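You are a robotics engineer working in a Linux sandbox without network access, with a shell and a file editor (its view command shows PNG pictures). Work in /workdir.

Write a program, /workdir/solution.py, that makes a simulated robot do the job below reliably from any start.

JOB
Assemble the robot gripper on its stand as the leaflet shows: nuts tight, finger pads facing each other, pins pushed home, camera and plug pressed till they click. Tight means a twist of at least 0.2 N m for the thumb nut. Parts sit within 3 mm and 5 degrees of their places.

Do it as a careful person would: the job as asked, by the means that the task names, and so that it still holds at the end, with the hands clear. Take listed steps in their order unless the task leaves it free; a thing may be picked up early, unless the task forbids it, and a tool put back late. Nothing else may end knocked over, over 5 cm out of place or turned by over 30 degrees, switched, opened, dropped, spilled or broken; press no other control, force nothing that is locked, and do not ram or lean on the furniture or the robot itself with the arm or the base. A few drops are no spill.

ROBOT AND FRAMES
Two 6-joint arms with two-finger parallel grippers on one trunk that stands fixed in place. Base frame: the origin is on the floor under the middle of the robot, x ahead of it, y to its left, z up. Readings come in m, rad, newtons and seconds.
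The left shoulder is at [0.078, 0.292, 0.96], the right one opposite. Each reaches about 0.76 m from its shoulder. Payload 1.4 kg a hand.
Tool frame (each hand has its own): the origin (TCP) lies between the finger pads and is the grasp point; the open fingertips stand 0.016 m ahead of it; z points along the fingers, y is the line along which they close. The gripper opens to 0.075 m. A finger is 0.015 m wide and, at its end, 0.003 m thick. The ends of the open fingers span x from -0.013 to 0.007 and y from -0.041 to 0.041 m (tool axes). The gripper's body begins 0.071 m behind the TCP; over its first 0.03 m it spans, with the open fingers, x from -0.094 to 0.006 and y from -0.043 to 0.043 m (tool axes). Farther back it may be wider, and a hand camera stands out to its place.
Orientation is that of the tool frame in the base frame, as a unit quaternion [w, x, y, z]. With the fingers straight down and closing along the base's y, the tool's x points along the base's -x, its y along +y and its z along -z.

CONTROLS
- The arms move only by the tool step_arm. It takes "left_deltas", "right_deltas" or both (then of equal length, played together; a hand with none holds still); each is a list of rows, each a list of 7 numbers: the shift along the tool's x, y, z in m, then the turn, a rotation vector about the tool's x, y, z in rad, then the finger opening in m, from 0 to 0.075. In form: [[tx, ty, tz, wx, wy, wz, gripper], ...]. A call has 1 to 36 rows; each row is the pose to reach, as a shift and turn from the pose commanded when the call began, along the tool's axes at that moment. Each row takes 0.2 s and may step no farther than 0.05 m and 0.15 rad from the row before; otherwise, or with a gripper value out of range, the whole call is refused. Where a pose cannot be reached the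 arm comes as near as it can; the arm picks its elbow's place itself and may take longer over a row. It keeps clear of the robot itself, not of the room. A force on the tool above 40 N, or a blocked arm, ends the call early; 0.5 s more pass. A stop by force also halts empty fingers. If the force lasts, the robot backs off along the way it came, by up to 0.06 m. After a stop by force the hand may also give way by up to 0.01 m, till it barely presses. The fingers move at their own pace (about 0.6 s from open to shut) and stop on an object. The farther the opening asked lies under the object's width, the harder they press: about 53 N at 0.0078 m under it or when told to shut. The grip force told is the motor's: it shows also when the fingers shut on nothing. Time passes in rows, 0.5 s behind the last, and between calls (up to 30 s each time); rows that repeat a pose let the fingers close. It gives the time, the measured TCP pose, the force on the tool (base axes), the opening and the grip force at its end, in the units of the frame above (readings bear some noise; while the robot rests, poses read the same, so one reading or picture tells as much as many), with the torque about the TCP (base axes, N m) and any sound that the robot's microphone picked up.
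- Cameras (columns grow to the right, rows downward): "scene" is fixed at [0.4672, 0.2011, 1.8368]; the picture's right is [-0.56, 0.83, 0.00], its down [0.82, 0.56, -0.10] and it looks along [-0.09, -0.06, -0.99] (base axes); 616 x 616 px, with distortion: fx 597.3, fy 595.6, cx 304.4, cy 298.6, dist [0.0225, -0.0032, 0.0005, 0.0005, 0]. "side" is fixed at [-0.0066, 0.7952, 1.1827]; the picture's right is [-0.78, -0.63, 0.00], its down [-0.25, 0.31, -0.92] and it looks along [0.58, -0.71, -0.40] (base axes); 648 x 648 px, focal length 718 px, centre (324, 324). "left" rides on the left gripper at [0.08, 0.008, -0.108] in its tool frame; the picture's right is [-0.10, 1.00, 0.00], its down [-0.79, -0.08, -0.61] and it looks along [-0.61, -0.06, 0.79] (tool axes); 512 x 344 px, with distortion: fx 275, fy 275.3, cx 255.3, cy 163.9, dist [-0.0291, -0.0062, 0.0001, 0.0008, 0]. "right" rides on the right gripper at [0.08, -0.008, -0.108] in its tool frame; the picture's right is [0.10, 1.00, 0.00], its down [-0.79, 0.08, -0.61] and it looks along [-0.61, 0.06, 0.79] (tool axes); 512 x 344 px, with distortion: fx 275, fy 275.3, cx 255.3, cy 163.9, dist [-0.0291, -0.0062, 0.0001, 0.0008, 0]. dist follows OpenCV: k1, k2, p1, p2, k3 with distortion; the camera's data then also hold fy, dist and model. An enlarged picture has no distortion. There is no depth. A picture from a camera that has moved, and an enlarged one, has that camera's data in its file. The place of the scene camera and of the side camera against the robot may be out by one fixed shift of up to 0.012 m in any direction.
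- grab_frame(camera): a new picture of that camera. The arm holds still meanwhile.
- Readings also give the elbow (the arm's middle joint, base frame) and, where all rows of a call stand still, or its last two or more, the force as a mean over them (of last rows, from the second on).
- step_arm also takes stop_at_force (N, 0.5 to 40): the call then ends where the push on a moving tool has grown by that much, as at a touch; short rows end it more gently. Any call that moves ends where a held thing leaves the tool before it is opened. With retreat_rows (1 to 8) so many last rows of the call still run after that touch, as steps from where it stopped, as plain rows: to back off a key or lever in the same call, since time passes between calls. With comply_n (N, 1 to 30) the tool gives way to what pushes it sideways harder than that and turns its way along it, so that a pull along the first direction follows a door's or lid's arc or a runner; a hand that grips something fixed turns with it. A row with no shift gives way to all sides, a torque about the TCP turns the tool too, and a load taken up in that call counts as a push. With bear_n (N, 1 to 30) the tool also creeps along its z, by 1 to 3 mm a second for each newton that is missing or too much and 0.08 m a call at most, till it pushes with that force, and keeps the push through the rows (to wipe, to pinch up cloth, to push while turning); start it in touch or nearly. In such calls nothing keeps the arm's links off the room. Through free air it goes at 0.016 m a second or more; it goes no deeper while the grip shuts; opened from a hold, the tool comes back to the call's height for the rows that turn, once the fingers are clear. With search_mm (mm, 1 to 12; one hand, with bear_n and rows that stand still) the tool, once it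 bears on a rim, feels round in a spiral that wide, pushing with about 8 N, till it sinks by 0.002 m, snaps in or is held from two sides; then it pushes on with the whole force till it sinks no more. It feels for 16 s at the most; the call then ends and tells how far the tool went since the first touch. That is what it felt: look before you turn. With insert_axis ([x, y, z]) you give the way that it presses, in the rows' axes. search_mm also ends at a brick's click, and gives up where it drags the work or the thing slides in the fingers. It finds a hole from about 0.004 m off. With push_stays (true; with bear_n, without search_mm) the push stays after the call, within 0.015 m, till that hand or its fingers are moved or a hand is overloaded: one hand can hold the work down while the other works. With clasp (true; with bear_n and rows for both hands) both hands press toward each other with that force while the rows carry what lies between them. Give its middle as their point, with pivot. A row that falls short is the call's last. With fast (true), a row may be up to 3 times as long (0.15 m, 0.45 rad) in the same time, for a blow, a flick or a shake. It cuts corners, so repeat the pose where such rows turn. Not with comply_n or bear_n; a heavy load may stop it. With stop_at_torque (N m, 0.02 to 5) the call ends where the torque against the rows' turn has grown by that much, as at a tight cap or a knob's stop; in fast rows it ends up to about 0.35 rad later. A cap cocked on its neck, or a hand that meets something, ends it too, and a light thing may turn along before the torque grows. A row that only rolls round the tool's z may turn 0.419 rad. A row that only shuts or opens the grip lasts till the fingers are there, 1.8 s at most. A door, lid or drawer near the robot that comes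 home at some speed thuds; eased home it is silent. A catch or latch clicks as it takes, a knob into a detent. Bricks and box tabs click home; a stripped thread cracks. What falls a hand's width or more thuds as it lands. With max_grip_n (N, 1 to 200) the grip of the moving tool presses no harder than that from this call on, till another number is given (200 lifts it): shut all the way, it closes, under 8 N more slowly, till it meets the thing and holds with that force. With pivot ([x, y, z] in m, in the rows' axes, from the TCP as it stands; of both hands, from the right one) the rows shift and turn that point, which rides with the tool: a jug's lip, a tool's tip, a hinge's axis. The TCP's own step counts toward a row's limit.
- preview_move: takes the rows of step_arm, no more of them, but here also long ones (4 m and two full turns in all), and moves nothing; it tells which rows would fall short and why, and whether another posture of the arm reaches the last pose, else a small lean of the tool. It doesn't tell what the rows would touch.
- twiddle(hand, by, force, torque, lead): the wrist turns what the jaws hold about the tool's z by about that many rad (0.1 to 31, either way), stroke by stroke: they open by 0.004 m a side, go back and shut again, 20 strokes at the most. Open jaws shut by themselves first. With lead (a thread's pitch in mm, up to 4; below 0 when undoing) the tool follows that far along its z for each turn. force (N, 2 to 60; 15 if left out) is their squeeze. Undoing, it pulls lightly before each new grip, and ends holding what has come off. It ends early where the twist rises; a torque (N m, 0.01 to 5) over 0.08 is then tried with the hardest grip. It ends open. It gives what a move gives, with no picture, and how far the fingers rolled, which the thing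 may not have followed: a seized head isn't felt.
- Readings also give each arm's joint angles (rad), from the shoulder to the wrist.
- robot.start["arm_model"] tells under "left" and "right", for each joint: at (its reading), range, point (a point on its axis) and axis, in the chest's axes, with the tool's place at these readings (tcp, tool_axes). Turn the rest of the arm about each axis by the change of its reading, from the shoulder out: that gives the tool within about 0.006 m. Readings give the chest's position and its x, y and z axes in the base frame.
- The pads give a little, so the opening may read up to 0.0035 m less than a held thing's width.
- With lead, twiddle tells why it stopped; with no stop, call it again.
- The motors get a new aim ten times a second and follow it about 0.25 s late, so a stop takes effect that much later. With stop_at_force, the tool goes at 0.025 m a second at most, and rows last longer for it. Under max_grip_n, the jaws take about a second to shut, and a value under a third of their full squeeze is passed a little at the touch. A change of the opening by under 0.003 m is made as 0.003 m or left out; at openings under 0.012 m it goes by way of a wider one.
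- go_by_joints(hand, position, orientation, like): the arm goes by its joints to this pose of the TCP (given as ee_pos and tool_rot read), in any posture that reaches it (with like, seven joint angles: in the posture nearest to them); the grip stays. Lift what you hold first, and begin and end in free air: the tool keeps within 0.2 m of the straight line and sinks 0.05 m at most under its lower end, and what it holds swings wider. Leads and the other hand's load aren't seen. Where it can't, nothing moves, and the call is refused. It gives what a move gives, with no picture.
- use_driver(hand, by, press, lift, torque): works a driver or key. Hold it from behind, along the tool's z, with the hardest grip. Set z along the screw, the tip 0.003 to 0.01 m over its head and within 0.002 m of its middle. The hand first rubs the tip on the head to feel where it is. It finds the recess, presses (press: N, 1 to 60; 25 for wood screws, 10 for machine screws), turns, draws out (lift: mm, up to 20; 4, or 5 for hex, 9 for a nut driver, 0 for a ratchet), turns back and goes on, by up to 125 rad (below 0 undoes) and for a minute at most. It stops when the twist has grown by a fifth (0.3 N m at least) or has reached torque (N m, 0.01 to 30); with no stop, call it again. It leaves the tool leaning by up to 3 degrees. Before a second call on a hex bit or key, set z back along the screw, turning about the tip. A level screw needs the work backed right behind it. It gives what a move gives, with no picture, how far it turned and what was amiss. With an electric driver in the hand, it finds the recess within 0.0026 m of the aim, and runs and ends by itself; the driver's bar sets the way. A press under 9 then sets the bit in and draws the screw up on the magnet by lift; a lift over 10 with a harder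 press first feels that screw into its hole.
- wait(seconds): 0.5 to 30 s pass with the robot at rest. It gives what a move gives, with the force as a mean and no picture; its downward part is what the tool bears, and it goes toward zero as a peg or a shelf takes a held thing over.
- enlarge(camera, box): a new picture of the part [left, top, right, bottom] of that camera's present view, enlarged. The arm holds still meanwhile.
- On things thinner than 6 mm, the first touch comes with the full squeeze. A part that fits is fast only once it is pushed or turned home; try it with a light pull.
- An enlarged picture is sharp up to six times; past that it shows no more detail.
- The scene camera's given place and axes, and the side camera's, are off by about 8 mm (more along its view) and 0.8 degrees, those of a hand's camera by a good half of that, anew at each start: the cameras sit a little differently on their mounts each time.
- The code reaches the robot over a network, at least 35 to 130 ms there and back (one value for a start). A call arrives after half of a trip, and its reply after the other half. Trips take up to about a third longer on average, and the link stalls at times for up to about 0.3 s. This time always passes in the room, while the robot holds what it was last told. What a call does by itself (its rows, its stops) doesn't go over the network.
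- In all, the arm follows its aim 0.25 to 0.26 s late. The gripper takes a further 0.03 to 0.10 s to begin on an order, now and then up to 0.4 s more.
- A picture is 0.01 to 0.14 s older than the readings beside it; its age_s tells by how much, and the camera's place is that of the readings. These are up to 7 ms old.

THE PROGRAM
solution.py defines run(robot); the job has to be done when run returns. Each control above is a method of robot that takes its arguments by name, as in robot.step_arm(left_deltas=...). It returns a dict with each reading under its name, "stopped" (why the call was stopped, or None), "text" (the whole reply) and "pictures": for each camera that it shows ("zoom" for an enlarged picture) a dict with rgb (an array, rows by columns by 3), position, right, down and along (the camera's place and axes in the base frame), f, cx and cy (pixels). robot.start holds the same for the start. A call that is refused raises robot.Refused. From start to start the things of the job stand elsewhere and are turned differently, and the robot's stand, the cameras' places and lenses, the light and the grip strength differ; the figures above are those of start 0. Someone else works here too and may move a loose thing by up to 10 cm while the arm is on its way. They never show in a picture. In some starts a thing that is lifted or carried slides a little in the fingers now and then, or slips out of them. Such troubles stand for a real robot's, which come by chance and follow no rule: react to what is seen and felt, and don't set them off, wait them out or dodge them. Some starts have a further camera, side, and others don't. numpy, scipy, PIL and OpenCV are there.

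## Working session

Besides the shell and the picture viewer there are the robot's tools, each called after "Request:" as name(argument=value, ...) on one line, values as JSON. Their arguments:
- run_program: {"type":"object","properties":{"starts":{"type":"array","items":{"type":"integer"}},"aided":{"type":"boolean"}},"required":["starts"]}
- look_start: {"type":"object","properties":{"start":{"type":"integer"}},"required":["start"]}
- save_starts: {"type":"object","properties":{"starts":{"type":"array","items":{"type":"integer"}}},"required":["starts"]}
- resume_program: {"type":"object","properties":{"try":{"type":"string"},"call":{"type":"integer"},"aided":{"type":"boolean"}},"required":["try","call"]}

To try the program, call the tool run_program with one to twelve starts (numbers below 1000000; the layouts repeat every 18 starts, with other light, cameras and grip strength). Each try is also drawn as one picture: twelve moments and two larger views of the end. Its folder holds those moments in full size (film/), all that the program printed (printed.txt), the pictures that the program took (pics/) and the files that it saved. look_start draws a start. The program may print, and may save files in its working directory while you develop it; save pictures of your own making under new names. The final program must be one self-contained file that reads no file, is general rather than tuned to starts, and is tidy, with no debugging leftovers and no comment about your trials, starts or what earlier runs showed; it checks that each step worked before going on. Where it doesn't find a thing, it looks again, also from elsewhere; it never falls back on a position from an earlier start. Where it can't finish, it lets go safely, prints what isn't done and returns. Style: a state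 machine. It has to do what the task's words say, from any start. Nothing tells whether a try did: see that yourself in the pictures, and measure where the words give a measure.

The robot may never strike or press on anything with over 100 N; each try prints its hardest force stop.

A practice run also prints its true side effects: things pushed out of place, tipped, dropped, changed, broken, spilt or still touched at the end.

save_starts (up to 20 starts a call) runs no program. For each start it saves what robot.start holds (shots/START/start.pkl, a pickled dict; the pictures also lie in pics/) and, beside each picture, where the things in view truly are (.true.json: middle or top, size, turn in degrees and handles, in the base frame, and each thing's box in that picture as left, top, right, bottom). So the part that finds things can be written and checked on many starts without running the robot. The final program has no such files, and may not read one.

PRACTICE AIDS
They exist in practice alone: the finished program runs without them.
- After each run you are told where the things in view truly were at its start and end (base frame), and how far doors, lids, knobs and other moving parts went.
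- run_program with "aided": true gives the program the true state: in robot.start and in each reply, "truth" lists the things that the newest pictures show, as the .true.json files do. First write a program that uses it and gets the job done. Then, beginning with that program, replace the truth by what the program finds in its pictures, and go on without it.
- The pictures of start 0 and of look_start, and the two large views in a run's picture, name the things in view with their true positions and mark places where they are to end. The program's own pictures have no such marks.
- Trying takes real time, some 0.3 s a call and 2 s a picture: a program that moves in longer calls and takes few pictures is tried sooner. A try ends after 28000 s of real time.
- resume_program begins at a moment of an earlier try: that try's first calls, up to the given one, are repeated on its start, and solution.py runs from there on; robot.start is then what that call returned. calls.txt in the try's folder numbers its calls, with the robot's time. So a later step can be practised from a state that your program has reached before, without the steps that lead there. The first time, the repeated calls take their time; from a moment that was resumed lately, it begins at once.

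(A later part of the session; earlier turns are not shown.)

```bash
cd /workdir; cat src/e_parts.py src/l_steps.py tools/exp_drop.py
```

```text
# ---------------------------------------------------------------- the parts

BENCH = 0.72
FRONT = rot(EX * math.pi / 2)


class Kind:
    """One kind of part: its shape, the axes that can point up at rest, and where it can be gripped.

    `spin` tells how many turns about its z leave it looking the same (0: it is round). A grip is the closing
    axis, the width there (mm), the middle of the grip (mm) and how much less it is liked.
    """

    def __init__(self, name, shape, colour, count, spin, rests, rare_rests=(), grips=(), set_downs=()):
        self.name, self.shape, self.colour, self.count, self.spin = name, shape, colour, count, spin
        self.rests, self.rare_rests, self.grips = list(rests), list(rare_rests), list(grips)
        self.set_downs = list(set_downs or rests)
        low, high = shape.cloud.min(0), shape.cloud.max(0)
        self.middle, self.size = (low + high) / 2, high - low
        self.radius = np.linalg.norm(self.size) / 2

    def resting(self, up, yaw, spot):
        """The pose on the bench with the axis `up` upward and the middle over `spot`."""
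        tip = np.cross(up, EZ)
        R = rot(EZ * yaw) @ rot(unit(tip) * math.acos(up[2]) if tip.any() else EX * math.acos(up[2]))
        middle = R @ self.middle
        return pose([spot[0] - middle[0], spot[1] - middle[1], BENCH - (self.shape.cloud @ R[2]).min()], R)

    def twins(self):
        """The turns about its z that change nothing."""
        count = self.spin or 24
        return [turned(EZ * 2 * math.pi * k / count) for k in range(count)]


PLATE = dict(ends=(0.3, 1), creases=(0, 1, 0))


def stand_shape():
    shape = Shape(1.5).box((110, 80, 6), (0, 0, 3), BLACK, fillet=0.8, ends=(0.5, 1))
    for x, y in ((1, 1), (1, -1), (-1, 1), (-1, -1)):
        shape.hole(7.5, (46.2 * x, 31 * y, 6.2), METAL, dark_inside=False)
    shape.rod(57.5, 6, 25, BLACK, ends=(0, 0.5))
    shape.box((140, 43.8, 9.8), (0, 0, 36.9), METAL, fillet=0.6, ends=(0.6, 1), creases=(0, 0.6, 0))
    for x in (-57, 57):
        shape.rod(5.8, 41.8, 83.7, METAL, at=(x, 0), fillet=1.2, ends=(0, 1))
    return shape


def spacer_shape():
    shape = Shape(1.5).box((140, 44, 12), (0, 0, 6), WHITE, 6.4, 0.4, **PLATE)
    return shape.hole(6, (-57, 0, 11.2), WHITE).hole(6, (57, 0, 11.2), WHITE)


def bracket_shape():
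    shape = Shape(1.5).box((140, 44, 10), (0, 0, 5), BLUE, 6.4, 0.6, ends=(0.6, 1), creases=(0, 0.4, 0))
    shape.hole(7.6, (-57, 0, 10), BLUE).hole(7.6, (57, 0, 10), BLUE)
    shape.box((51.4, 54.7, 10), (0, -48.35, 5), BLUE, ends=(0.6, 1), creases=(0, 0.4, 0))
    return shape.mark((26, 16), (0, -56, 10), BLUE)


def body_shape():
    shape = Shape(1.5).box((140, 44, 7.7), (0, 0, 3.85), BLACK, 6.2, 0.6)
    shape.hole(7.4, (-57, 0, 7.7), BLACK).hole(7.4, (57, 0, 7.7), BLACK)
    shape.box((57.6, 44, 42), (0, 0, 25), BLACK, fillet=3.8, ends=(0, 1))
    shape.patch((44.6, 20.7), (0, -22.1, 26.6), WHITE, FRONT).patch((44.6, 20.7), (0, 22.1, 26.6), WHITE, FRONT.T)
    for x in (-17, 17):
        shape.box((20.1, 29.9, 20), (x, 0, 56), METAL, fillet=0.3, creases=(0, 0.4, 0.3))
        shape.mark((10.4, 14.6), (x, 0, 66), METAL)
        shape.hole(4.8, (x, -15, 57.1), METAL, R=FRONT).hole(4.8, (x, 15, 57.1), METAL, R=FRONT.T)
    return shape


def nut_shape():
    shape = Shape().rod(20, 0, 5, BRASS, ends=(0.5, 0), creases=(0.6, 0, 0)).hole(8, (0, 0, 0), BRASS, R=FRONT @ FRONT)
    return shape.rod(25.8, 5, 26, BRASS, ends=(0.5, 1), creases=(0.6, 0.6, 0)).hole(6.6, (0, 0, 26), BRASS)


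def finger_shape():
    shape = Shape().box((9.8, 14, 20), (0, 0, 10), METAL, fillet=0.6, ends=(1, 0), creases=(0.2, 0, 0.2))
    shape.hole(5.8, (0, -7, 10), METAL, R=FRONT).hole(5.8, (0, 7, 10), METAL, R=FRONT.T)
    shape.box((13.8, 18.1, 48.4), (0, 0, 44.2), METAL, fillet=1.2, creases=(0.1, 0.5, 0.2))
    return shape.box((4, 16.3, 27), (7.9, 0, 53.5), BLUE, fillet=0.8)


def pin_shape():
    return Shape().box((15, 15, 22), (0, 0, 41), RED, fillet=2.5).rod(5, 0, 30, METAL, fillet=0.8, ends=(1, 0))


def camera_shape():
    shape = Shape().box((24.2, 14.2, 9), (0, 0, -4.5), BLACK, fillet=1.0, ends=(1, 0))
    shape.box((52.1, 32.1, 26), (0, 0, 13), YELLOW, 4, 1.2).hole(12.2, (15, 0, 26), YELLOW)
    return shape.rod(20, 26, 30.8, BLACK, at=(-11, 0), fillet=0.6)


def plug_shape():
    shape = Shape().rod(9.9, 0, 8.5, METAL, fillet=0.8, ends=(1, 0)).rod(14.8, 8.5, 19.4, METAL, fillet=0.3)
    return shape.rod(14.2, 19.4, 32.9, ORANGE, fillet=3.2, ends=(0, 1))


def tray_shape():
    shape = Shape(1.5).box((170, 44, 12), (0, 0, 6), WHITE, 4, 0.6, **PLATE).mark((26, 16), (36, 0, 12), WHITE)
    return shape.mark((11.5, 15.5), (-66, 0, 12), WHITE).mark((11.5, 15.5), (-22, 0, 12), WHITE)


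def holder_shape():
    return Shape().box((28, 28, 10), (0, 0, 5), WHITE, 4, **PLATE).hole(10.7, (0, 0, 10), WHITE)


STAND = Kind("stand", stand_shape(), METAL, 1, 2, [EZ])
TRAY = Kind("tray", tray_shape(), WHITE, 1, 1, [EZ])
HOLDER = Kind("holder", holder_shape(), WHITE, 1, 4, [EZ])
SPACER = Kind("spacer plate", spacer_shape(), WHITE, 1, 2, [EZ], [EY], [(EY, 44, (x, 0, 6), x / 40) for x in (0, 25, 47)])
BRACKET = Kind("camera bracket", bracket_shape(), BLUE, 1, 1, [EZ], [],
               [(EY, 44, (x, 0, 5), abs(x) / 15 - 2.6) for x in (-47, -40, 40, 47)]
               + [(EX, 52, (0, y, 5), 0.5) for y in (-38, -45)])
BODY = Kind("gripper body", body_shape(), BLACK, 1, 2, [EZ], [EY],
            [(EY, 44, (0, 0, 34), 0), (EX, 58, (0, 0, 34), 0.2)], [EZ, EY])
NUT = Kind("thumb nut", nut_shape(), BRASS, 2, 0, [EZ], [-EZ, EY], [(EX, 26, (0, 0, 16), 0)], [EZ, EY])
FINGER = Kind("padded finger", finger_shape(), BLUE, 2, 1, [EZ, EY, -EY, EX], [-EZ, -EX],
              [(EY, 18, (0, 0, 56), 0), (EX, 17, (1.5, 0, 57), 0.2)], [EZ, EY, -EY])
PIN = Kind("lock pin", pin_shape(), RED, 2, 4, [EY], [-EZ], [(EX, 15, (0, 0, 43), 0), (EZ, 52, (0, 0, 26), 3)])
CAMERA = Kind("wrist camera", camera_shape(), YELLOW, 1, 1, [EY, -EY], [EZ, EX, -EX],
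              [(EX, 52, (0, 0, 13), 0), (EY, 32, (0, 0, 14), 0), (EZ, 40, (-7, 0, 11), 3)], [EY, -EY, EZ])
PLUG = Kind("link plug", plug_shape(), ORANGE, 1, 0, [EY], [EZ, -EZ],
            [(EX, 14.5, (0, 0, 22), 0), (EZ, 33, (0, 0, 16.5), 4)], [EY, EZ])
COLLAR = Shape().rod(20, 30.9, 31, METAL, ends=(0, 1), creases=(0, 1, 0))
OVER = turned(EX * math.pi, EZ * 15.5 * MM)
LOOKALIKES = [[BRACKET], [BODY], [TRAY, SPACER], [CAMERA], [PIN], [HOLDER, NUT], [PLUG], [FINGER]]


# ---------------------------------------------------------------- the leaflet

THREAD, PITCH, TIGHT = 6.2 * MM, 1 * MM, 0.3


class Step:
    """One part of the leaflet: its seat on a host (mm), how deep it goes in along its own z, and how hard (N).

    It is home when it is seen to stand out by less than `slack` (mm). `turns` are the ends of a stroke that screws
    it on; `clicks` counts the joints that have clicked once it is in.
    """

    def __init__(self, kind, host, at, depth, push, R=None, slack=1.5, turns=(), clicks=0):
        self.kind, self.host, self.seat = kind, host, pose(np.array(at) * MM, R)
        self.depth, self.lead, self.push, self.slack = depth * MM, min(depth / 3, 5) * MM, push, slack * MM
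        self.turns, self.clicks = turns, clicks
        self.thing, self.out, self.tight, self.home, self.tries = None, self.depth, False, False, 0

    @property
    def done(self):
        return self.thing is not None and self.thing.fitted

    def goal(self, out=0.0):
        return (self.host.thing.T if self.host.done else self.host.goal()) @ self.seat @ pose(EZ * out)

    def place(self):
        poses = [self.goal() @ twin for twin in self.kind.twins()]
        return Place(poses, poses[0][:3, 2] * (self.depth + 8 * MM), self.turns, self.push)


def leaflet():
    stand = Step(STAND, None, (0, 0, 0), 0, 0)
    spacer = Step(SPACER, stand, (0, 0, 41.8), 42, 8, slack=3)
    bracket = Step(BRACKET, stand, (0, 0, 53.8), 30, 8, slack=3)
    body = Step(BODY, stand, (0, 0, 63.8), 20, 8, slack=3)
    nuts = [Step(NUT, stand, (x, 0, 71.5), 12, 4, turns=(-0.45, 0.45)) for x in (-57, 57)]
    fingers = [Step(FINGER, body, (x, 0, 46.2), 20, 8, rot(EZ * math.pi * (x > 0))) for x in (-17, 17)]
    pins = [Step(PIN, body, (x, 15, 57.1), 30, 11, FRONT, slack=1.8) for x in (-17, 17)]
    camera = Step(CAMERA, bracket, (0, -56, 10), 9, 28, clicks=1)
    plug = Step(PLUG, camera, (15, 0, 18), 9.2, 24, clicks=2)
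    return [stand, spacer, bracket, body, *nuts, *fingers, *pins, camera, plug]
import random
rnd=random.Random(int(abs(robot.start['left_ee_pos'][0])*1e5))
seen={}
def travel(s,hand,q,opening=None,_t=Worker.travel):
    t=hand.held
    if t and hand is s.hand and seen.get(t.kind,0)<t.kind.count and rnd.random()<0.45:
        seen[t.kind]=seen.get(t.kind,0)+1
        rows=hand.spaced(route(s.world,hand,q,0))
        k=rnd.randrange(0,min(len(rows),16)+1)
        if k: hand.follow(rows[:k])
        log('DROP',t.kind.name,'row',k,'of',len(rows),'at',t.middle)
        hand.follow(np.array([hand.q]*2),min(hand.opening+0.008,OPEN),push=0)
        hand.follow(np.array([hand.q]*2),push=0)
        hand.grip(0,push=0)
        return _t(s,hand,q,opening)
    return _t(s,hand,q,opening)
Worker.travel=travel
job=Job(robot)
DEV['until']=lambda j,s: j.mishaps>16 or DEV['calls']>3000 or time.time()-DEV['t0']>6000
job.work(job.find_stand)
save_state(job,'end')
```

```bash
cd /workdir; cp solution_044.py solution.py; export OMP_NUM_THREADS=1; for s in 144 148 151 153 156 157 158 160 161 145 147 154; do echo "== $s"; grep -E "DROP|MISHAP|is in its seat|Not done" runs/047_start$s/printed.txt | cut -c1-150 | head -40; done
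```

```text
== 144
The spacer plate is in its seat.
The camera bracket is in its seat.
The gripper body is in its seat.
The thumb nut is in its seat.
Not done: the thumb nut is not fitted.
Not done: the padded finger is not fitted.
Not done: the padded finger is not fitted.
Not done: the lock pin is not fitted.
Not done: the lock pin is not fitted.
Not done: the wrist camera is not fitted.
Not done: the link plug is not fitted.
== 148
The spacer plate is in its seat.
The camera bracket is in its seat.
The gripper body is in its seat.
The thumb nut is in its seat.
The thumb nut is in its seat.
The padded finger is in its seat.
Not done: the padded finger is not fitted.
Not done: the lock pin is not fitted.
Not done: the lock pin is not fitted.
Not done: the wrist camera is not fitted.
Not done: the link plug is not fitted.
== 151
Not done: the spacer plate is not fitted.
Not done: the camera bracket is not fitted.
Not done: the gripper body is not fitted.
Not done: the thumb nut is not fitted.
Not done: the thumb nut is not fitted.
Not done: the padded finger is not fitted.
Not done: the padded finger is not fitted.
Not done: the lock pin is not fitted.
Not done: the lock pin is not fitted.
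Not done: the wrist camera is not fitted.
Not done: the link plug is not fitted.
== 153
The spacer plate is in its seat.
The camera bracket is in its seat.
The gripper body is in its seat.
The thumb nut is in its seat.
Not done: the thumb nut is not fitted.
Not done: the padded finger is not fitted.
Not done: the padded finger is not fitted.
Not done: the lock pin is not fitted.
Not done: the lock pin is not fitted.
Not done: the wrist camera is not fitted.
Not done: the link plug is not fitted.
== 156
The spacer plate is in its seat.
The camera bracket is in its seat.
The gripper body is in its seat.
The thumb nut is in its seat.
Not done: the thumb nut is not fitted.
Not done: the padded finger is not fitted.
Not done: the padded finger is not fitted.
Not done: the lock pin is not fitted.
Not done: the lock pin is not fitted.
Not done: the wrist camera is not fitted.
Not done: the link plug is not fitted.
== 157
The spacer plate is in its seat.
The camera bracket is in its seat.
The gripper body is in its seat.
The thumb nut is in its seat.
The thumb nut is in its seat.
Not done: the padded finger is not fitted.
Not done: the padded finger is not fitted.
Not done: the lock pin is not fitted.
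Not done: the lock pin is not fitted.
Not done: the wrist camera is not fitted.
Not done: the link plug is not fitted.
== 158
The spacer plate is in its seat.
The camera bracket is in its seat.
The gripper body is in its seat.
The thumb nut is in its seat.
Not done: the thumb nut is not fitted.
Not done: the padded finger is not fitted.
Not done: the padded finger is not fitted.
Not done: the lock pin is not fitted.
Not done: the lock pin is not fitted.
Not done: the wrist camera is not fitted.
Not done: the link plug is not fitted.
== 160
The spacer plate is in its seat.
The camera bracket is in its seat.
The gripper body is in its seat.
The thumb nut is in its seat.
The thumb nut is in its seat.
The padded finger is in its seat.
Not done: the padded finger is not fitted.
Not done: the lock pin is not fitted.
Not done: the lock pin is not fitted.
Not done: the wrist camera is not fitted.
Not done: the link plug is not fitted.
== 161
The spacer plate is in its seat.
The camera bracket is in its seat.
The gripper body is in its seat.
The thumb nut is in its seat.
The thumb nut is in its seat.
The padded finger is in its seat.
The padded finger is in its seat.
The lock pin is in its seat.
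The lock pin is in its seat.
Not done: the wrist camera is not fitted.
Not done: the link plug is not fitted.
== 145
The spacer plate is in its seat.
The camera bracket is in its seat.
The gripper body is in its seat.
The thumb nut is in its seat.
The thumb nut is in its seat.
The padded finger is in its seat.
The padded finger is in its seat.
The lock pin is in its seat.
The lock pin is in its seat.
The wrist camera is in its seat.
The link plug is in its seat.
== 147
The spacer plate is in its seat.
The camera bracket is in its seat.
The gripper body is in its seat.
The thumb nut is in its seat.
The thumb nut is in its seat.
The padded finger is in its seat.
The padded finger is in its seat.
The lock pin is in its seat.
The lock pin is in its seat.
The wrist camera is in its seat.
The link plug is in its seat.
== 154
The spacer plate is in its seat.
The camera bracket is in its seat.
The gripper body is in its seat.
The thumb nut is in its seat.
The thumb nut is in its seat.
The padded finger is in its seat.
The padded finger is in its seat.
The lock pin is in its seat.
The lock pin is in its seat.
The wrist camera is in its seat.
The link plug is in its seat.
```

```bash
cd /workdir; cat src/j_world.py src/g_fit.py
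```

```text
# ---------------------------------------------------------------- seeing and keeping clear

SEEN, SURE, FITTED = 0.33, 0.15, 1.3


class Thing(Frame):
    """A part or a fixture. `trust` adds up how well the pictures bore it out."""

    def __init__(self, belief, kind, T):
        super().__init__(belief, None, T, spread(0.05, 0.05))
        self.kind, self.shape = kind, kind.shape
        self.fitted, self.trust = False, 0.0
        self.settled = self.explained = np.zeros(3)

    @property
    def middle(self):
        return apply(self.T, self.kind.middle)

    @property
    def rise(self):
        """How high the thing that bears it is; 0 on the bench."""
        height = apply(self.T, self.shape.cloud)[:, 2].min() - BENCH
        return height * (height > 4 * MM)

    def align(self, T):
        """Of the poses that look the same, take the one nearest to T. Returns the turn that this took."""
        D = inv(self.T) @ T
        turn, step = math.atan2(D[1, 0] - D[0, 1], D[0, 0] + D[1, 1]), 2 * math.pi / (self.kind.spin or 360)
        twin = turned(EZ * round(turn / step) * step)
        self.shift_by(twin)
        return twin


def in_jaws(local, size):
    """The covariance of a held thing's pose, which the jaws fix only along the line in which they close."""
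    A = adjoint(inv(local))
    return A @ spread([size, 0.25, size], [0.3, 1.2 * size, 0.3]) @ A.T


class Ghost:
    """The room that a part is going to take."""

    def __init__(self, kind, T):
        self.kind, self.shape, self.T, self.middle = kind, kind.shape, T, apply(T, kind.middle)


class Eye:
    """A camera. It keeps a few of its pictures until an arm moves."""

    def __init__(self, robot, name, frame, hand=None):
        self.robot, self.name, self.frame, self.hand = robot, name, frame, hand
        self.lens = Picture(robot.start["pictures"][name])
        self.table = self.lens.table
        self.kept, self.kept_at = [], None

    def box_round(self, uv):
        """The part of the view to enlarge so as to show some pixels; None if that is about the whole."""
        size = self.lens.size
        low, high = uv.min(0).clip(0, size), uv.max(0).clip(0, size)
        share = max(((high - low + 12) / size).max(), 1 / 6)
        if share > 0.8:
            return None
        low = ((low + high - share * size) / 2).clip(0, size * (1 - share))
        return [int(v) for v in (*low, *np.minimum(low + share * size + 1, size))]

    def shoot(self, box):
        reply = self.robot.enlarge(camera=self.name, box=box) if box else self.robot.grab_frame(camera=self.name)
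        picture = Picture(reply["pictures"]["zoom" if box else self.name])
        if self.hand:
            self.hand.read(picture.told @ inv(self.hand.mount))
        self.kept = self.kept[:1] + self.kept[1:][-3:] + [picture]
        return picture


class World:
    """What the robot knows, and its ways to learn more."""

    def __init__(self, robot):
        self.belief = Belief()
        self.hands = [Hand(robot, name, self.belief) for name in ("left", "right")]
        self.eyes = {hand: Eye(robot, hand.name, hand.camera, hand) for hand in self.hands}
        told = Picture(robot.start["pictures"]["scene"]).told
        self.scene = Eye(robot, "scene", Frame(self.belief, None, told, spread([9, 9, 15], 0.8)))
        self.things, self.stand, self.room = [], None, None

    def blockers(self, eye, but=None):
        """The solids that may hide something from an eye, in its frame."""
        into = inv(eye.frame.T)
        solids = [solid for thing in self.things if thing is not but for solid in moved(thing.shape.solids, into @ thing.T)]
        if eye.hand:
            return solids + moved(GRIPPER.solids(eye.hand.opening)[3:], into @ eye.hand.tool.T)
        return solids + [solid for hand in self.hands for solid in moved(hand.solids(), into)]

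    def picture(self, eye, X=None, margin=0.0):
        """A picture of the whole view, or one enlarged round the points X with a margin (m)."""
        moves = sum(hand.moves for hand in self.hands)
        if eye.kept_at != moves:
            eye.kept, eye.kept_at = [], moves
        box, C = None, eye.lens.ray(np.array([(0, 0), eye.lens.size - 1]))
        if X is not None:
            C = apply(inv(eye.frame.T), X)
            C = np.vstack([C + margin * np.array([1, 1, 0]), C - margin * np.array([1, 1, 0])])
            C = C[C[:, 2] > 0.02]
            uv = eye.lens.pixels(C)
            if not eye.lens.inside(uv).any():
                return None
            box, C = eye.box_round(uv), C[eye.lens.inside(uv)]
        wanted = eye.lens.f * (eye.lens.size[0] / (box[2] - box[0]) if box else 1)
        for picture in eye.kept:
            if picture.f > 0.7 * wanted and picture.inside(picture.pixels(C), -1).all():
                return picture
        picture = eye.shoot(box)
        self._tint(eye, picture)
        return picture

    def _tint(self, eye, picture):
        """Read the bench top's tints where it should show."""
        camera = eye.frame.T
        uv = np.stack(np.meshgrid(*[np.linspace(5, n - 6, 26) for n in picture.size]), -1).reshape(-1, 2)
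        spots = on_plane(picture, camera, uv, BENCH)
        X = apply(inv(camera), spots)
        bare = self.room.seen_bare(spots) if self.room else np.linalg.norm(spots[:, :2] - [0.45, 0], axis=1) < 0.35
        picture.table = eye.table
        picture.read_table(uv[bare][~hidden(X[bare], np.zeros(3), self.blockers(eye), None, 3 * MM)])
        eye.table = picture.table

    def fit(self, eye, frame, shape, blockers):
        """Fit a shape where it is believed to be, in a picture enlarged to suit."""
        margin = 3 * math.sqrt(np.linalg.eigvalsh(frame.doubt(eye.frame)[:3, :3])[-1]) + 3 * MM
        picture = self.picture(eye, apply(frame.T, shape.rows[::5, :3]), margin)
        if picture is None:
            return None
        return Fit(picture, shape, frame.seen_from(eye.frame)[0], frame.doubt(eye.frame), blockers)

    def _hiding(self, eye, thing):
        """The solids in front of a thing, or None if too little of it can show."""
        M = thing.seen_from(eye.frame)[0]
        blockers = in_the_way(self.blockers(eye, thing), apply(M, thing.kind.middle), thing.kind.radius + 0.02)
        sight = Sight(eye.lens, thing.shape, M, blockers, 0.5)
        return blockers if len(sight.X) * sight.length > 0.8 * thing.kind.radius else None

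    def take_bearings(self, eye):
        """Place a hand's camera roughly by where the things show in its whole view."""
        picture = self.picture(eye)
        for thing in sorted(self.things, key=lambda t: -t.kind.radius * (1 + (t.kind is BRACKET))):
            blockers = self._hiding(eye, thing)
            if blockers is not None:
                fit = Fit(picture, thing.shape, thing.seen_from(eye.frame)[0], thing.doubt(eye.frame), blockers)
                if fit.merit > 0.3 and fit.sight.framed > 0.6:
                    self.belief.learn(thing, eye.frame, fit.M, *fit.place_only())

    def watch(self, eye, thing):
        """Look at a thing and learn from it. Returns how well it showed (0 to 1), or nan if it can't show there."""
        blockers = self._hiding(eye, thing)
        fit = None if blockers is None else self.fit(eye, thing, thing.shape, blockers)
        if fit is None or not fit.shown:
            return math.nan
        if eye.hand and thing is not eye.hand.held and fit.merit < 0.4:
            slack = spread(1.2, 0.1)
            wider = Fit(fit.picture, thing.shape, thing.seen_from(eye.frame)[0], thing.doubt(eye.frame) + slack, blockers)
            if wider.merit > max(fit.merit + 0.17, 0.38):
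                log('wider', f'{fit.merit:.2f} {wider.merit:.2f}', off(fit.M, wider.M))
                eye.hand.play.loosen(slack)
                fit = wider
        if fit.surprise > 25 and fit.merit > 0.35 and not thing.fitted and not thing.parent:
            thing.loosen(at_rest(thing.kind, thing.T, 4, 4, 1, 1))
            fit = self.fit(eye, thing, thing.shape, blockers)
        merit = fit.merit if fit.surprise < 30 else 0.0
        if merit > 0.35:
            self.belief.learn(thing, eye.frame, fit.M, fit.H, fit.g)
        thing.trust += (merit - 0.42) * min(fit.shown / (3 * thing.kind.radius), 1) * (1 if eye.hand else 0.3)
        thing.trust = min(thing.trust, FITTED) if thing.fitted else thing.trust
        return merit

    def examine(self, eye, thing):
        """Watch a loose thing, after trying whether it lies, or sits in the jaws, otherwise than believed."""
        kind, blockers = thing.kind, self._hiding(eye, thing)
        picture = None if blockers is None else self.picture(eye, apply(thing.T, thing.shape.cloud), 0.012)
        if picture is None:
            return math.nan
        if thing is eye.hand.held:
            thing.loosen(in_jaws(thing.local, 0.3))
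        fit = Fit(picture, thing.shape, thing.seen_from(eye.frame)[0], thing.doubt(eye.frame), blockers)
        merit = fit.merit * (fit.surprise < 30)
        rival = None
        if thing is not eye.hand.held:
            lean = min(self.clearance(apply(thing.T, thing.shape.cloud)[None], 0.0, thing)[:2]) < 0.01
            rival = hunt(picture, eye.frame.T, kind, thing.middle, 15, self.blockers(eye, thing), True, thing.rise, lean)
            if rival and rival.merit > max(merit + 0.07, 0.35) and self.vacant(kind, eye.frame.T @ rival.M, thing):
                self.lay(thing, eye.frame.T @ rival.M)
        else:
            starts = [pose(way * 7 * MM) @ thing.local for way in (EX, -EX, EZ, -EZ)]
            starts += [turned(EY * turn * DEG, EZ * 0.008) @ thing.local for turn in range(-20, 21, 4) if merit < 0.42]
            fits = [Fit(picture, thing.shape, inv(eye.frame.local) @ local, in_jaws(local, 3), blockers) for local in starts]
            rival = max(fits, key=lambda entry: entry.merit * entry.shown * (1 - 10 * apart(entry.M, fit.M)))
            if rival.merit > max(merit + 0.1, 0.35) and rival.merit * rival.shown > 1.2 * merit * fit.shown + 5 * MM:
                thing.loosen(in_jaws(thing.local, 5))
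                self.belief.learn(thing, eye.frame, rival.M, rival.H, rival.g)
        log('examine', kind.name, f'{fit.merit:.2f} sur {fit.surprise:.0f}', rival and f'{rival.merit:.2f} {off(fit.M, rival.M)}')
        merit = self.watch(eye, thing)
        if kind is NUT and merit > 0.25 and self._upturned(eye, thing, picture, blockers):
            lift = apply(thing.T, thing.shape.cloud)[:, 2].min() - apply(thing.T @ OVER, thing.shape.cloud)[:, 2].min()
            if thing.parent:
                thing.shift_by(OVER)
            else:
                self.lay(thing, pose(EZ * lift) @ thing.T @ OVER)
            return self.watch(eye, thing)
        return merit

    @staticmethod
    def _upturned(eye, nut, picture, blockers):
        """Whether the ring of a nut's collar tells that the other end shows than is believed."""
        M = nut.seen_from(eye.frame)[0]
        facing = -unit(apply(M, NUT.middle)) @ M[:3, 2]
        ring = Fit(picture, COLLAR, M if facing > 0 else M @ OVER, spread([0.5, 0.5, 0.8], 0.5), blockers)
        log('ring', round(facing, 2), round(ring.support, 2), round(ring.shown / MM))
        return abs(facing) > 0.6 and ring.shown > 0.04 and (ring.support > 0.42) == (facing > 0)

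    def watch_jaws(self, hand):
        """The jaws' outline tells how the camera sits on the hand."""
        fit = self.fit(self.eyes[hand], hand.tool, GRIPPER.outline(hand.opening), [])
        if fit and fit.support > 0.4 and fit.surprise < 30:
            self.belief.learn(hand.tool, hand.camera, fit.M, fit.H, fit.g)

    def candidates(self, eye, kinds, count, near=None, thorough=False, rise=0.0, but=None):
        """Resting things of some kinds that an eye sees and that are not known yet: (merit, kind, pose), best first."""
        whole, camera, found = self.picture(eye), eye.frame.T, []
        blockers = self.blockers(eye, but)

        def region(X):
            reach = np.min([np.linalg.norm((X - hand.kinematics.foot)[..., :2], axis=-1) for hand in self.hands], 0)
            return ((reach < 0.78) & (self.room.on_bench(X, 0.002) if self.room else X[..., 0] > 0.25)
                    & (near is None or np.linalg.norm((X - near)[..., :2], axis=-1) < 0.16))

        for kind in kinds:
            reach = max(0.6 * kind.radius, 0.015)
            spots = likely_spots(whole, camera, kind, region, rise)
            spots = spots[~hidden(apply(inv(camera), spots), np.zeros(3), blockers, None, 0.0)]
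            if self.room and len(spots):
                spots = spots[self.room.distances(spots)[0] > -0.025]
            for spot in spots[:count]:
                picture = self.picture(eye, spot[None], 1.2 * kind.radius + reach)
                fit = picture and hunt(picture, camera, kind, spot, reach / MM, blockers, thorough, rise, thorough)
                if (fit and fit.merit > SEEN and fit.shown > 1.2 * kind.radius
                        and (not rise or self.borne(kind, camera @ fit.M))):
                    found.append((fit.merit * math.sqrt(fit.sight.framed), kind, camera @ fit.M))
        found.sort(key=lambda entry: -entry[0])
        best = []
        for merit, kind, T in found:
            if self.vacant(kind, T, but, -np.inf) and not any(overlap(kind, T, other, U) for _, other, U in best):
                best.append((merit, kind, T))
        return best

    def vacant(self, kind, T, but, trust=SURE):
        """Whether a thing would take up no room of another that is trusted so far."""
        return not any(overlap(kind, T, other.kind, other.T) for other in self.things
                       if other is not but and (other.fitted or other.trust > trust))

    def borne(self, kind, T):
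        """Whether a thing would touch a bigger one with its foot."""
        X = apply(T, kind.shape.cloud)
        foot = X[X[:, 2] < X[:, 2].min() + 2 * MM]
        return any(other.shape.distance(apply(inv(other.T), foot)).min() < 3 * MM + 0.1 * (foot[0, 2] - BENCH)
                   for other in self.things if other.kind.radius > 0.9 * kind.radius and other.kind is not kind)

    def lay(self, thing, T):
        """Believe no more than that a thing rests about at T: flat if that is nearly so, and maybe on another thing."""
        kind, flat = thing.kind, laid_flat(thing.kind, T)
        if apart(flat, T) > 3.5 * MM:
            thing.reset(None, T, at_rest(kind, T, 15, 5, 5, 5))
        else:
            thing.reset(None, flat, at_rest(kind, flat, 15, 5, 6 if self.borne(kind, flat) else 0.4, 0.5))

    def add(self, eye, kind, T):
        """Take note of a new find, which is not trusted yet."""
        thing = Thing(self.belief, kind, T)
        self.lay(thing, T)
        self.things.append(thing)
        self.watch(eye, thing)
        thing.trust = min(thing.trust, 0.1)

    def clearance(self, X, radii, but=None, within=0.03, ghosts=()):
        """For rows of balls: each row's least distance to hard things, to piles and to the bench top."""
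        flat = X.reshape(-1, 3)
        hard, piles = self.room.distances(flat)
        hard = np.minimum(hard, to_trunk(flat))
        low, high = flat.min(0) - 0.09, flat.max(0) + 0.09
        reach = np.broadcast_to(radii, X.shape[:-1]).ravel() + within
        for thing in (*self.things, *ghosts):
            middle, radius = thing.middle, thing.kind.radius
            if thing is not but and (middle + radius > low).all() and (middle - radius < high).all():
                near = np.flatnonzero(((flat - middle) ** 2).sum(1) < (radius + reach) ** 2)
                hard[near] = np.minimum(hard[near], thing.shape.distance(apply(inv(thing.T), flat[near])))
        return [(d.reshape(X.shape[:-1]) - radii).min(-1) for d in (hard, piles, flat[:, 2] - BENCH)]


def to_trunk(X):
    """How far points are from the slab that carries the arms and from the arms' feet."""
    x, y, z = X[:, 0], np.abs(X[:, 1]), X[:, 2]
    slab = np.maximum(np.maximum(x - 0.16, y - 0.45), z - 0.89)
    return np.minimum(slab, np.maximum(np.hypot(x - 0.06, y - 0.3) - 0.06, z - 0.99))


def overlap(kind, T, other, U):
    """Whether two things would take up the same room."""
    if kind.radius > other.radius:
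        kind, T, other, U = other, U, kind, T
    X = apply(inv(U) @ T, kind.middle + 0.7 * (kind.shape.cloud - kind.middle))
    return (other.shape.distance(X) < 0).mean() > 0.1


# ---------------------------------------------------------------- fitting a shape to a picture

def coarseness(radius, reach=0):
    """How far to shrink a picture to look for a thing of this radius within this reach (pixels)."""
    need = max(radius / 20, reach / BORDER)
    return next((shrink for shrink in (1, 2, 3, 4, 6, 8, 12) if shrink >= need), 16)


def slide(picture, shape, M, S, blockers, shrink):
    """The best score that sliding the shape over the picture finds, given the covariance S of M, and its pose."""
    sight = Sight(picture, shape, M, blockers, 1.5 * shrink)
    if len(sight.X) < 8:
        return 0.0, M
    A = sight.motion(M).mean(0)
    C = A @ S @ A.T + np.eye(2) * shrink ** 2 / 4
    reach = int(min(3 * math.sqrt(np.linalg.eigvalsh(C)[1]) / shrink + 1, BORDER))
    shifts = np.stack(np.meshgrid(*[np.arange(-reach, reach + 1) * shrink] * 2), -1)
    scores = shift_scores(picture, sight.probes(M, shrink), reach, shrink)
    scores = scores - 0.025 * (shifts @ np.linalg.inv(C) * shifts).sum(-1)
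    best = np.unravel_index(scores.argmax(), scores.shape)
    return float(scores[best]), nudge(M, S @ A.T @ np.linalg.solve(C, shifts[best]))


class Fit:
    """A shape fitted to a picture, from its expected pose M in the camera's frame and the covariance S of that.

    `support` is the share of its edges that were found, `likeness` tells how well its colours fit, `shown` is the
    length of the edges that should show (m) and `surprise` the squared distance from M in deviations.
    """

    def __init__(self, picture, shape, M, S, blockers=(), begin=None):
        self.picture, self.M = picture, M if begin is None else begin
        self.support = self.likeness = self.surprise = self.merit = 0.0
        self.H, self.g = np.zeros((6, 6)), np.zeros(6)
        S = S + spread(0.02, 0.02)
        sight = self.sight = Sight(picture, shape, self.M, blockers)
        self.shown = len(sight.X) * sight.length
        if len(sight.X) < 10:
            self.shown = 0.0
            return
        radius = np.linalg.norm(np.ptp(sight.X, axis=0)) / 2
        finest = max(1.2, 0.3 * MM * sight.scale)
        width = 2.0 * coarseness(radius * sight.scale)
        if begin is None:
            B = sight.motion(M)
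            wobble = math.sqrt(((B @ S) * B).sum() / len(B))
            if wobble > 2 * finest:
                self.M = self._rough(shape, S, blockers, B, coarseness(radius * sight.scale, 2 * wobble))
            width = min(width, 1.5 * wobble)
        prior = np.linalg.inv(S)
        while True:
            width = max(width, finest)
            sight = self.sight = Sight(picture, shape, self.M, blockers)
            sight.look(self.M, 2.5 * width)
            for _ in range(3):
                H, g = sight.equations(self.M, width)
                self.M = nudge(self.M, np.linalg.solve(H + prior, g - prior @ difference(M, self.M)))
            if width == finest:
                break
            width /= 2
        if len(sight.X) < 10:
            self.shown = 0.0
            return
        H, g = sight.equations(self.M, width)
        self.H, self.g = self._tempered(H, g, radius)
        self.support, self.likeness = sight.support(self.M, 1.3 * width), sight.likeness(self.M)
        self.shown = len(sight.X) * sight.length
        self.surprise = float(difference(M, self.M) @ np.linalg.solve(S + self.bias, difference(M, self.M)))
        self.merit = self.support * (0.4 + 0.6 * self.likeness)

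    def place_only(self):
        """Normal equations that tell no more than where in the picture the shape is."""
        A = self.sight.motion(self.M).mean(0)
        blur = 1.5 + 0.02 * np.linalg.norm(np.ptp(self.sight.X, axis=0)) * self.sight.scale
        return A.T @ A / blur ** 2, np.zeros(6)

    def _rough(self, shape, S, blockers, B, shrink):
        """Slide the shape over the picture, for several values of its most doubtful other motion."""
        A = B.mean(0)
        rest = S - S @ A.T @ np.linalg.solve(A @ S @ A.T + np.eye(2), A @ S)
        sizes, ways = np.linalg.eig(rest @ np.einsum("nij,nik->jk", B, B) / len(B))
        way, size = ways[:, sizes.real.argmax()].real, math.sqrt(max(sizes.real.max(), 1e-9))
        way = way * size / math.sqrt(((B @ way) ** 2).sum() / len(B))
        count = min(int(size / shrink + 0.3), 5)
        tries = []
        for k in np.linspace(-2, 2, 2 * count + 1) if count else [0]:
            score, M = slide(self.picture, shape, nudge(self.M, k * way), S, blockers, shrink)
            tries.append((score - 0.025 * k * k, M))
        return max(tries, key=lambda entry: entry[0])[1]

    def _tempered(self, H, g, radius):
        """Edges are never seen quite where they are, however many samples agree."""
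        blur = 0.06 * MM + 0.15 / self.sight.scale
        middle = self.sight.X.mean(0)
        view = middle - self.sight.eye
        bias = np.zeros((6, 6))
        bias[:3, :3] = np.eye(3) * blur ** 2 + np.outer(view, view) * ((blur / radius) ** 2 + 0.001 ** 2)
        bias[3:, 3:] = np.eye(3) * ((1.5 * blur / radius) ** 2 + 0.001 ** 2)
        A = adjoint(pose(middle))
        self.bias = A @ bias @ A.T
        soften = np.linalg.inv(np.eye(6) + H @ self.bias)
        return soften @ H, soften @ g


def at_rest(kind, T, shift, turn, rise=0.2, tilt=0.3):
    """The covariance of a pose T that is doubtful along the bench (mm, degrees) and far less so out of it."""
    A = adjoint(inv(T) @ pose(apply(T, kind.middle)))
    return A @ spread([shift, shift, rise], [tilt, tilt, turn]) @ A.T


def laid_flat(kind, T):
    """The pose at rest on the bench that is nearest to T."""
    up = max(kind.rests + kind.rare_rests, key=lambda axis: axis @ T[2, :3])
    turn = T[:3, :3] @ kind.resting(up, 0, (0, 0))[:3, :3].T
    return kind.resting(up, heading(turn[:, 0]), apply(T, kind.middle))


def hunt(picture, camera, kind, spot, reach, blockers, thorough=False, rise=0.0, lean=False):
    """The best fit of a resting thing of this kind within about `reach` mm of a spot; `camera` is the camera's pose.

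    A thorough hunt also tries the rarer ways to rest; with `lean` the thing may lean on something.
    """
    blockers = in_the_way(blockers, apply(inv(camera), spot), kind.radius + reach * MM)
    camera = pose(-EZ * rise) @ camera
    shrink = coarseness(kind.radius * picture.f / np.linalg.norm(camera[:3, 3] - [*spot[:2], BENCH]) * 1.2)
    tries = []
    for up in kind.rests + kind.rare_rests * thorough:
        upright = abs(up[2]) == 1
        count = 1 if upright and kind.spin == 0 else 30 // (kind.spin if upright else 1)
        for yaw in np.arange(count) * 12 * DEG:
            T = kind.resting(up, yaw, spot)
            score, M = slide(picture, kind.shape, inv(camera) @ T, at_rest(kind, T, reach / 2, 0.1), blockers, shrink)
            tries.append((score, laid_flat(kind, camera @ M)))
    tries.sort(key=lambda entry: -entry[0])

    def fit(T, *doubt):
        return Fit(picture, kind.shape, inv(camera) @ T, at_rest(kind, T, 6, 12, *doubt), blockers, inv(camera) @ T)

    tried = []
    for score, T in tries:
        if len(tried) < 4 + 2 * thorough and score > 0.7 * tries[0][0] > 0:
            tried += [T] * all(angle(inv(T) @ other) > 20 * DEG for other in tried)
    fits = sorted((fit(T, 0.8, 0.5) for T in tried), key=lambda entry: -entry.merit)
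    if lean and fits and fits[0].merit < 0.6:
        for T in [camera @ flat.M for flat in fits[:3]]:
            for tilt in (0 * EX, EX, -EX, EY, -EY):
                leaning = fit(turned(tilt * 14 * DEG, apply(T, kind.middle)) @ T, 5, 8)
                foot = apply(camera @ leaning.M, kind.shape.cloud)[:, 2].min()
                fits += [leaning] * bool(leaning.merit > fits[0].merit + 0.1 and foot > BENCH - 3 * MM)
    return max(fits, key=lambda entry: entry.merit, default=None)


def on_plane(picture, camera, uv, height):
    """Where the rays of some pixels meet a level plane; those that don't are sent far away."""
    rays = picture.ray(uv) @ camera[:3, :3].T
    return camera[:3, 3] + rays * (height - camera[2, 3]) / np.minimum(rays[..., 2:], -0.05)


def likely_spots(picture, camera, kind, region, rise):
    """Spots where something of this kind's size and colour stands out, best first; `region` tells where to look."""
    scale = picture.f / max((camera[2, 3] - BENCH) / max(-camera[2, 2], 0.5), 0.05)
    size = np.sort(kind.size)[1] * scale * (0.3 if kind.radius > 0.05 else 0.25)
    maps = picture.maps(1)[:, BORDER:-BORDER, BORDER:-BORDER]
    height = apply(kind.resting(kind.rests[0], 0, (0, 0)), kind.middle)[2] + rise
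    spots = on_plane(picture, camera, np.stack(np.meshgrid(*map(np.arange, picture.size)), -1), height)
    hue = {WHITE: 0.3, METAL: 0.3, BLACK: 1.5}.get(kind.colour, 2.5)
    mixed = ((1 - maps[TABLE] + hue * maps[kind.colour]) / (1 + hue) * region(spots)).astype(np.float32)
    response = cv2.GaussianBlur(mixed, (0, 0), size) - cv2.GaussianBlur(mixed, (0, 0), 2.5 * size)
    response *= cv2.GaussianBlur(maps[TABLE], (0, 0), 0.03 * scale) > 0.12
    peaks = (response == cv2.dilate(response, np.ones((2 * int(2 * size) + 3,) * 2))) & (response > 0.03)
    return spots[peaks][np.argsort(-response[peaks])]
```

```bash
cd /workdir; export OMP_NUM_THREADS=1; ls runs/047_start151 | head -20; cat tools/lg.sh; cat tools/w.py; cat src/z_dev.py
```

```text
calls.txt
ck_1033_choose.pkl
ck_1058_choose.pkl
ck_1089_choose.pkl
ck_1116_choose.pkl
ck_1146_choose.pkl
ck_1174_choose.pkl
ck_1205_choose.pkl
ck_1229_choose.pkl
ck_1255_choose.pkl
ck_1281_choose.pkl
ck_1307_choose.pkl
ck_1317_end.pkl
ck_184_choose.pkl
ck_231_choose.pkl
ck_710_choose.pkl
ck_737_choose.pkl
ck_781_choose.pkl
ck_805_choose.pkl
ck_843_choose.pkl
#!/bin/bash
# lg.sh RUN_start t0 t1 [regex] : log lines
d=/workdir/runs/$(printf %03d $((10#${1%%_*})))_start${1##*_}
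awk -F'[][|]' -v t=$2 -v e=$3 '/^\[/ && $3>=t && $3<=e' $d/log.txt | grep -E "${4:-.}" | sed -E 's/  */ /g; s/\[ /[/g; s/ \]/]/g; s/^\[([0-9]*)\|([0-9]*)\]/\1|\2/; s/ sup / /; s/ like / /; s/ shown / /; s/ M \[[^]]*\]//' | cut -c1-${W:-140}
import sys; sys.path.insert(0,'/workdir/tools')
def log(*a): pass
exec(open('/workdir/tools/dev.py').read())
src=open('/workdir/src/z_dev.py').read();exec(src[src.index('def upgrade'):src.index('def run(')])
def ck(run,calls):
    r,s=run.split('_');return upgrade(load(glob.glob(f'/workdir/runs/{int(r):03d}_start{s}/ck_{calls}_*')[0]),None)
def chain_of(p):
    tot,chain=p._search();print('total',round(tot,1))
    for k in chain or []: print(why(p,k), 'at',p.entries[k][3][:3,3],'up',p.entries[k][3][2,:3].round(1))
def best(p,pl,n=5,skew0=False):
    ids=np.array([k for k,e in enumerate(p.entries) if e[0]==pl and (not skew0 or apart(e[3],p.thing.T)<1e-4 or any(apart(e[3],p.thing.T@t)<1e-4 for t in p.thing.kind.twins()))],int)
    un=ids[~p.checked[ids]]
    for k in range(0,len(un),50): p._check(un[k:k+50])
    print(' place',pl,len(ids))
    for k in ids[np.argsort(p.cost[ids])[:n]]: print(why(p,k))
def last(run,k=-2):
    r,s=run.split('_')
    fs=sorted(glob.glob(f'/workdir/runs/{int(r):03d}_start{s}/ck_*'),key=lambda f:int(f.split('ck_')[1].split('_')[0]))
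    job=upgrade(load(fs[k]),None);w=job.world
    [w.room.explain(t.shape,t.T) for t in w.things if t.trust>SURE]
    return job,w
def moves(run):
    r,s=run.split('_');f=open(f'/workdir/runs/{int(r):03d}_start{s}/moves.pkl','rb');L={}
    while True:
        try: m=pickle.load(f);L[m['call']]=m
        except EOFError: return L
def after(run,call):
    r,s=run.split('_');ns=sorted(int(f.split('ck_')[1].split('_')[0]) for f in glob.glob(f'/workdir/runs/{int(r):03d}_start{s}/ck_*'))
    return ck(run,min(n for n in ns if n>=call))
def near(run,call,job=None):
    job=job or after(run,call);w=job.world;m=moves(run)[call];h=w.hands[m['hand']=='right'];h.joints.read(m['q'])
    X,r=h.balls(m['q'][None],m['o'],at=h.tool.T[None]);X=X[0]
    print(run,call,'q',m['q'],'aim-q',((m['aims'][-1]-m['q'])*1e3).round());print(h.tool.T[:3])
    print([(t.kind.name,round(float((d:=t.shape.distance(apply(inv(t.T),X))-r).min())*1e3,1),int(d.argmin())) for t in w.things if (t.shape.distance(apply(inv(t.T),X))-r).min()<0.03],'top',round((X[:,2]-r).min()-BENCH,4),(X[:,2]-r).argmin(),[round(float((d-r).min()),3) for d in w.room.distances(X)],round((to_trunk(X)-r).min(),3))
    return job


# ================================================================ DEV
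import os, pickle, time, sys, traceback, glob
np.set_printoptions(precision=3, suppress=True, linewidth=200)
LOG = open("log.txt", "w", buffering=1)
def log(*a): print(f"[{DEV['calls']}|{time.time()-DEV['t0']:.0f}]", *a, file=LOG)
DEV = {'calls': 0, 't0': time.time(), 'n': 0}
class Counting:
    def __init__(s, robot): s._r = robot
    def __getattr__(s, k):
        v = getattr(s._r, k)
        if k in ('start', 'Refused'): return v
        def call(**kw):
            r = v(**kw); DEV['calls'] += 1
            if k not in ('enlarge', 'grab_frame'):
                h = 'left' if 'left_deltas' in kw or kw.get('hand') == 'left' else 'right'
                rows = kw.get(h + '_deltas')
                o = {a: b for a, b in kw.items() if not a.endswith('_deltas')}
                extra = [l for l in r['text'].split('\n') if not l.startswith(('left_', 'right_', 'time', 'chest'))]
                log('  ', k.replace('step_arm', 'mv'), h[0], len(rows or ()), (np.array(rows[-1]) * [1e3, 1e3, 1e3, 57.3, 57.3, 57.3, 1e3]).round(1) if rows else '', o or '', 'F', r.get(h + '_mean force', r[h + '_wrist_force']), 'M', r[h + '_wrist_torque'], 'o', round(r[h + '_opening'] * 1e3, 1), r[h + '_grasp_force'], 'STOP ' + str(r['stopped']) if r['stopped'] else '', ' '.join(l for l in extra if 'allow a turn' not in l and l != r['stopped'])[:300])
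            return r
        return call
def _shared():
    d = {}
    for k, v in globals().items():
        if isinstance(v, Kind): d[k] = v; d[k + '.shape'] = v.shape
        elif isinstance(v, type) and v.__module__ == Kind.__module__: d[k] = v
    return d
def save_state(job, name):
    ids = {id(v): k for k, v in _shared().items()}; ids[id(job.world.scene.robot)] = 'robot'
    class P(pickle.Pickler):
        def persistent_id(s, o): return ids.get(id(o))
    w = job.world; room = w.room
    for e in [w.scene, *w.eyes.values()]: e.kept = []
    keep = room and (room.cells, room.voxels, room.maps)
    if room: room.cells = room.voxels = room.maps = None
    with open(f"ck_{DEV['calls']}_{name}.pkl", 'wb') as f: P(f).dump((DEV['calls'], job))
    if room: room.cells, room.voxels, room.maps = keep
def load_state(path, robot):
    d = _shared(); d['robot'] = robot
    class U(pickle.Unpickler):
        def persistent_load(s, k): return d[k]
    DEV['calls'], job = U(open(path, 'rb')).load()
    room = job.world.room
    if room: room.cells = room._grid(room.CELL, [1, 1, 0])[:, :, 0]; room.voxels = room._grid(room.VOXEL, [1, 1, 1])
    return job
def overlay(fit, name):
    pic, s = fit.picture, fit.sight
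    im = (255 * (pic.raw / 255.) ** 0.8).astype(np.uint8)
    if len(s.X) and s.found is not None:
        for p, w, k in zip(s.project(fit.M)[0], s.misses(fit.M, 1.5)[1], s.kind):
            x, y = np.round(p).astype(int)
            if 0 <= x < im.shape[1] and 0 <= y < im.shape[0]: im[y:y + 2, x:x + 2] = ((0, 255, 0) if k != CREASE else (0, 255, 255)) if w > 0.3 else (255, 0, 255)
    os.makedirs('ov', exist_ok=True); DEV['n'] += 1
    cv2.imwrite(f"ov/{DEV['n']:04d}_{DEV['calls']}_{name}.jpg", im[..., ::-1], [cv2.IMWRITE_JPEG_QUALITY, 92])
_fit = World.fit
def fit_logged(s, eye, frame, shape, blockers):
    M0 = frame.seen_from(eye.frame)[0]; sd = np.sqrt(np.diag(frame.doubt(eye.frame)))
    f = _fit(s, eye, frame, shape, blockers)
    name = frame.kind.name.split()[-1] + str(s.things.index(frame) if frame in s.things else '') if hasattr(frame, 'kind') else 'jaws'
    if f is not None:
        if DEV.get('rec') and name != 'jaws' and f.support > 0.25: pickle.dump((frame.kind.name, f.picture.raw, f.picture.f, f.picture.centre, f.picture.table, f.M, frame.doubt(eye.frame), blockers, eye.name, frame.parent is not None), open('fits.pkl', 'ab'))
        overlay(f, eye.name + '_' + name); d = difference(M0, f.M)
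        log(f"  fit#{DEV['n']} {eye.name} {name} sup {f.support:.2f} like {f.likeness:.2f} shown {f.shown*1e3:.0f} sur {f.surprise:.0f} z{f.picture.f/eye.lens.f:.1f} d", (d * [1e3, 1e3, 1e3, 57.3, 57.3, 57.3]).round(1), f"sd {np.linalg.norm(sd[:3])*1e3:.1f} {np.linalg.norm(sd[3:])*57.3:.1f}")
    return f
World.fit = fit_logged
_cand = World.candidates
def cand_logged(s, eye, kinds, *a, **k):
    out = _cand(s, eye, kinds, *a, **k)
    log('cand', eye.name, ' | '.join(f"{kd.name.split()[-1]} {m:.2f} {apply(T, kd.middle)[:2]}" for m, kd, T in out[:6]))
    return out
World.candidates = cand_logged
_send = Hand.send
def send_logged(s, aims, *a, **k):
    before = s.aim, s.q
    r = _send(s, aims, *a, **k)
    pickle.dump(dict(hand=s.name, before=before, aims=np.array(aims), q=s.q, sag=s.sag, W=np.r_[s.force @ s.told[:3, :3], 0, 0, 0], J=s.kinematics.jacobian(s.q), stop=r['stopped'], call=DEV['calls'], o=s.opening), open('moves.pkl', 'ab'))
    return r
Hand.send = send_logged
def off(A, B): return (difference(A, B) * [1e3, 1e3, 1e3, 57.3, 57.3, 57.3]).round(1)
def report(job):
    for t in job.world.things: log(t.kind.name, t.middle, f"yaw {heading(t.T[:3,0])/DEG:.1f} up", t.T[2, :3].round(2), f"trust {t.trust:.2f}")
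    for h in job.world.hands: log(h.name, 'off', h.joints.errors[:6] / DEG, 'tool', difference(pose(), h.tool.local)[:3] / MM, 'cam', difference(h.mount, h.camera.local)[:3] / MM)
def STATE(job, state):
    if state.__name__ in ('choose',): save_state(job, state.__name__)
    log('STATE', state.__name__)
    return None if DEV.get('until', lambda j, s: False)(job, state) else state()
def drive(job, state, until=lambda job, state: False):
    while state and not until(job, state):
        if state.__name__ in ('choose', 'bring'): save_state(job, state.__name__)
        log('STATE', state.__name__); state = state()
    save_state(job, 'end')
def resume(run, calls, robot):
    return upgrade(load_state(glob.glob(f'/workdir/runs/{run:03d}_*/ck_{calls}_*')[0], robot), robot)
def upgrade(job, robot):
    job.robot = robot
    for s, n in zip(job.steps, leaflet()):
        s.seat, s.depth, s.push, s.turns, s.lead, s.clicks, s.slack = n.seat, n.depth, n.push, n.turns, n.lead, n.clicks, n.slack
        for k, v in vars(n).items(): vars(s).setdefault(k, v)
    for h in job.world.hands: vars(h).setdefault('clicks', 0); h.kinematics.range[0, 1] = 1.25; h.kinematics.range[2, 0] = 0.39
    if job.world.room and not hasattr(job.world.room, 'leaflet'): job.world.room.shaded = np.zeros_like(job.world.room.floor); job.world.room.leaflet = job.world.room._leaflet()
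    for t in job.world.things: vars(t).setdefault('explained', np.zeros(3))
    for k, v in dict(banned=[], scouted=[], sought=set(), lost_at=None, taken_from=None, engaged=False, mishaps=0).items(): vars(job).setdefault(k, v)
    return job
def run(robot):
    robot = Counting(robot)
    try:
        exec(open('/workdir/exp.py').read(), {**globals(), 'robot': robot})
    except Exception:
        traceback.print_exc(file=LOG); print(traceback.format_exc()[-600:])
```

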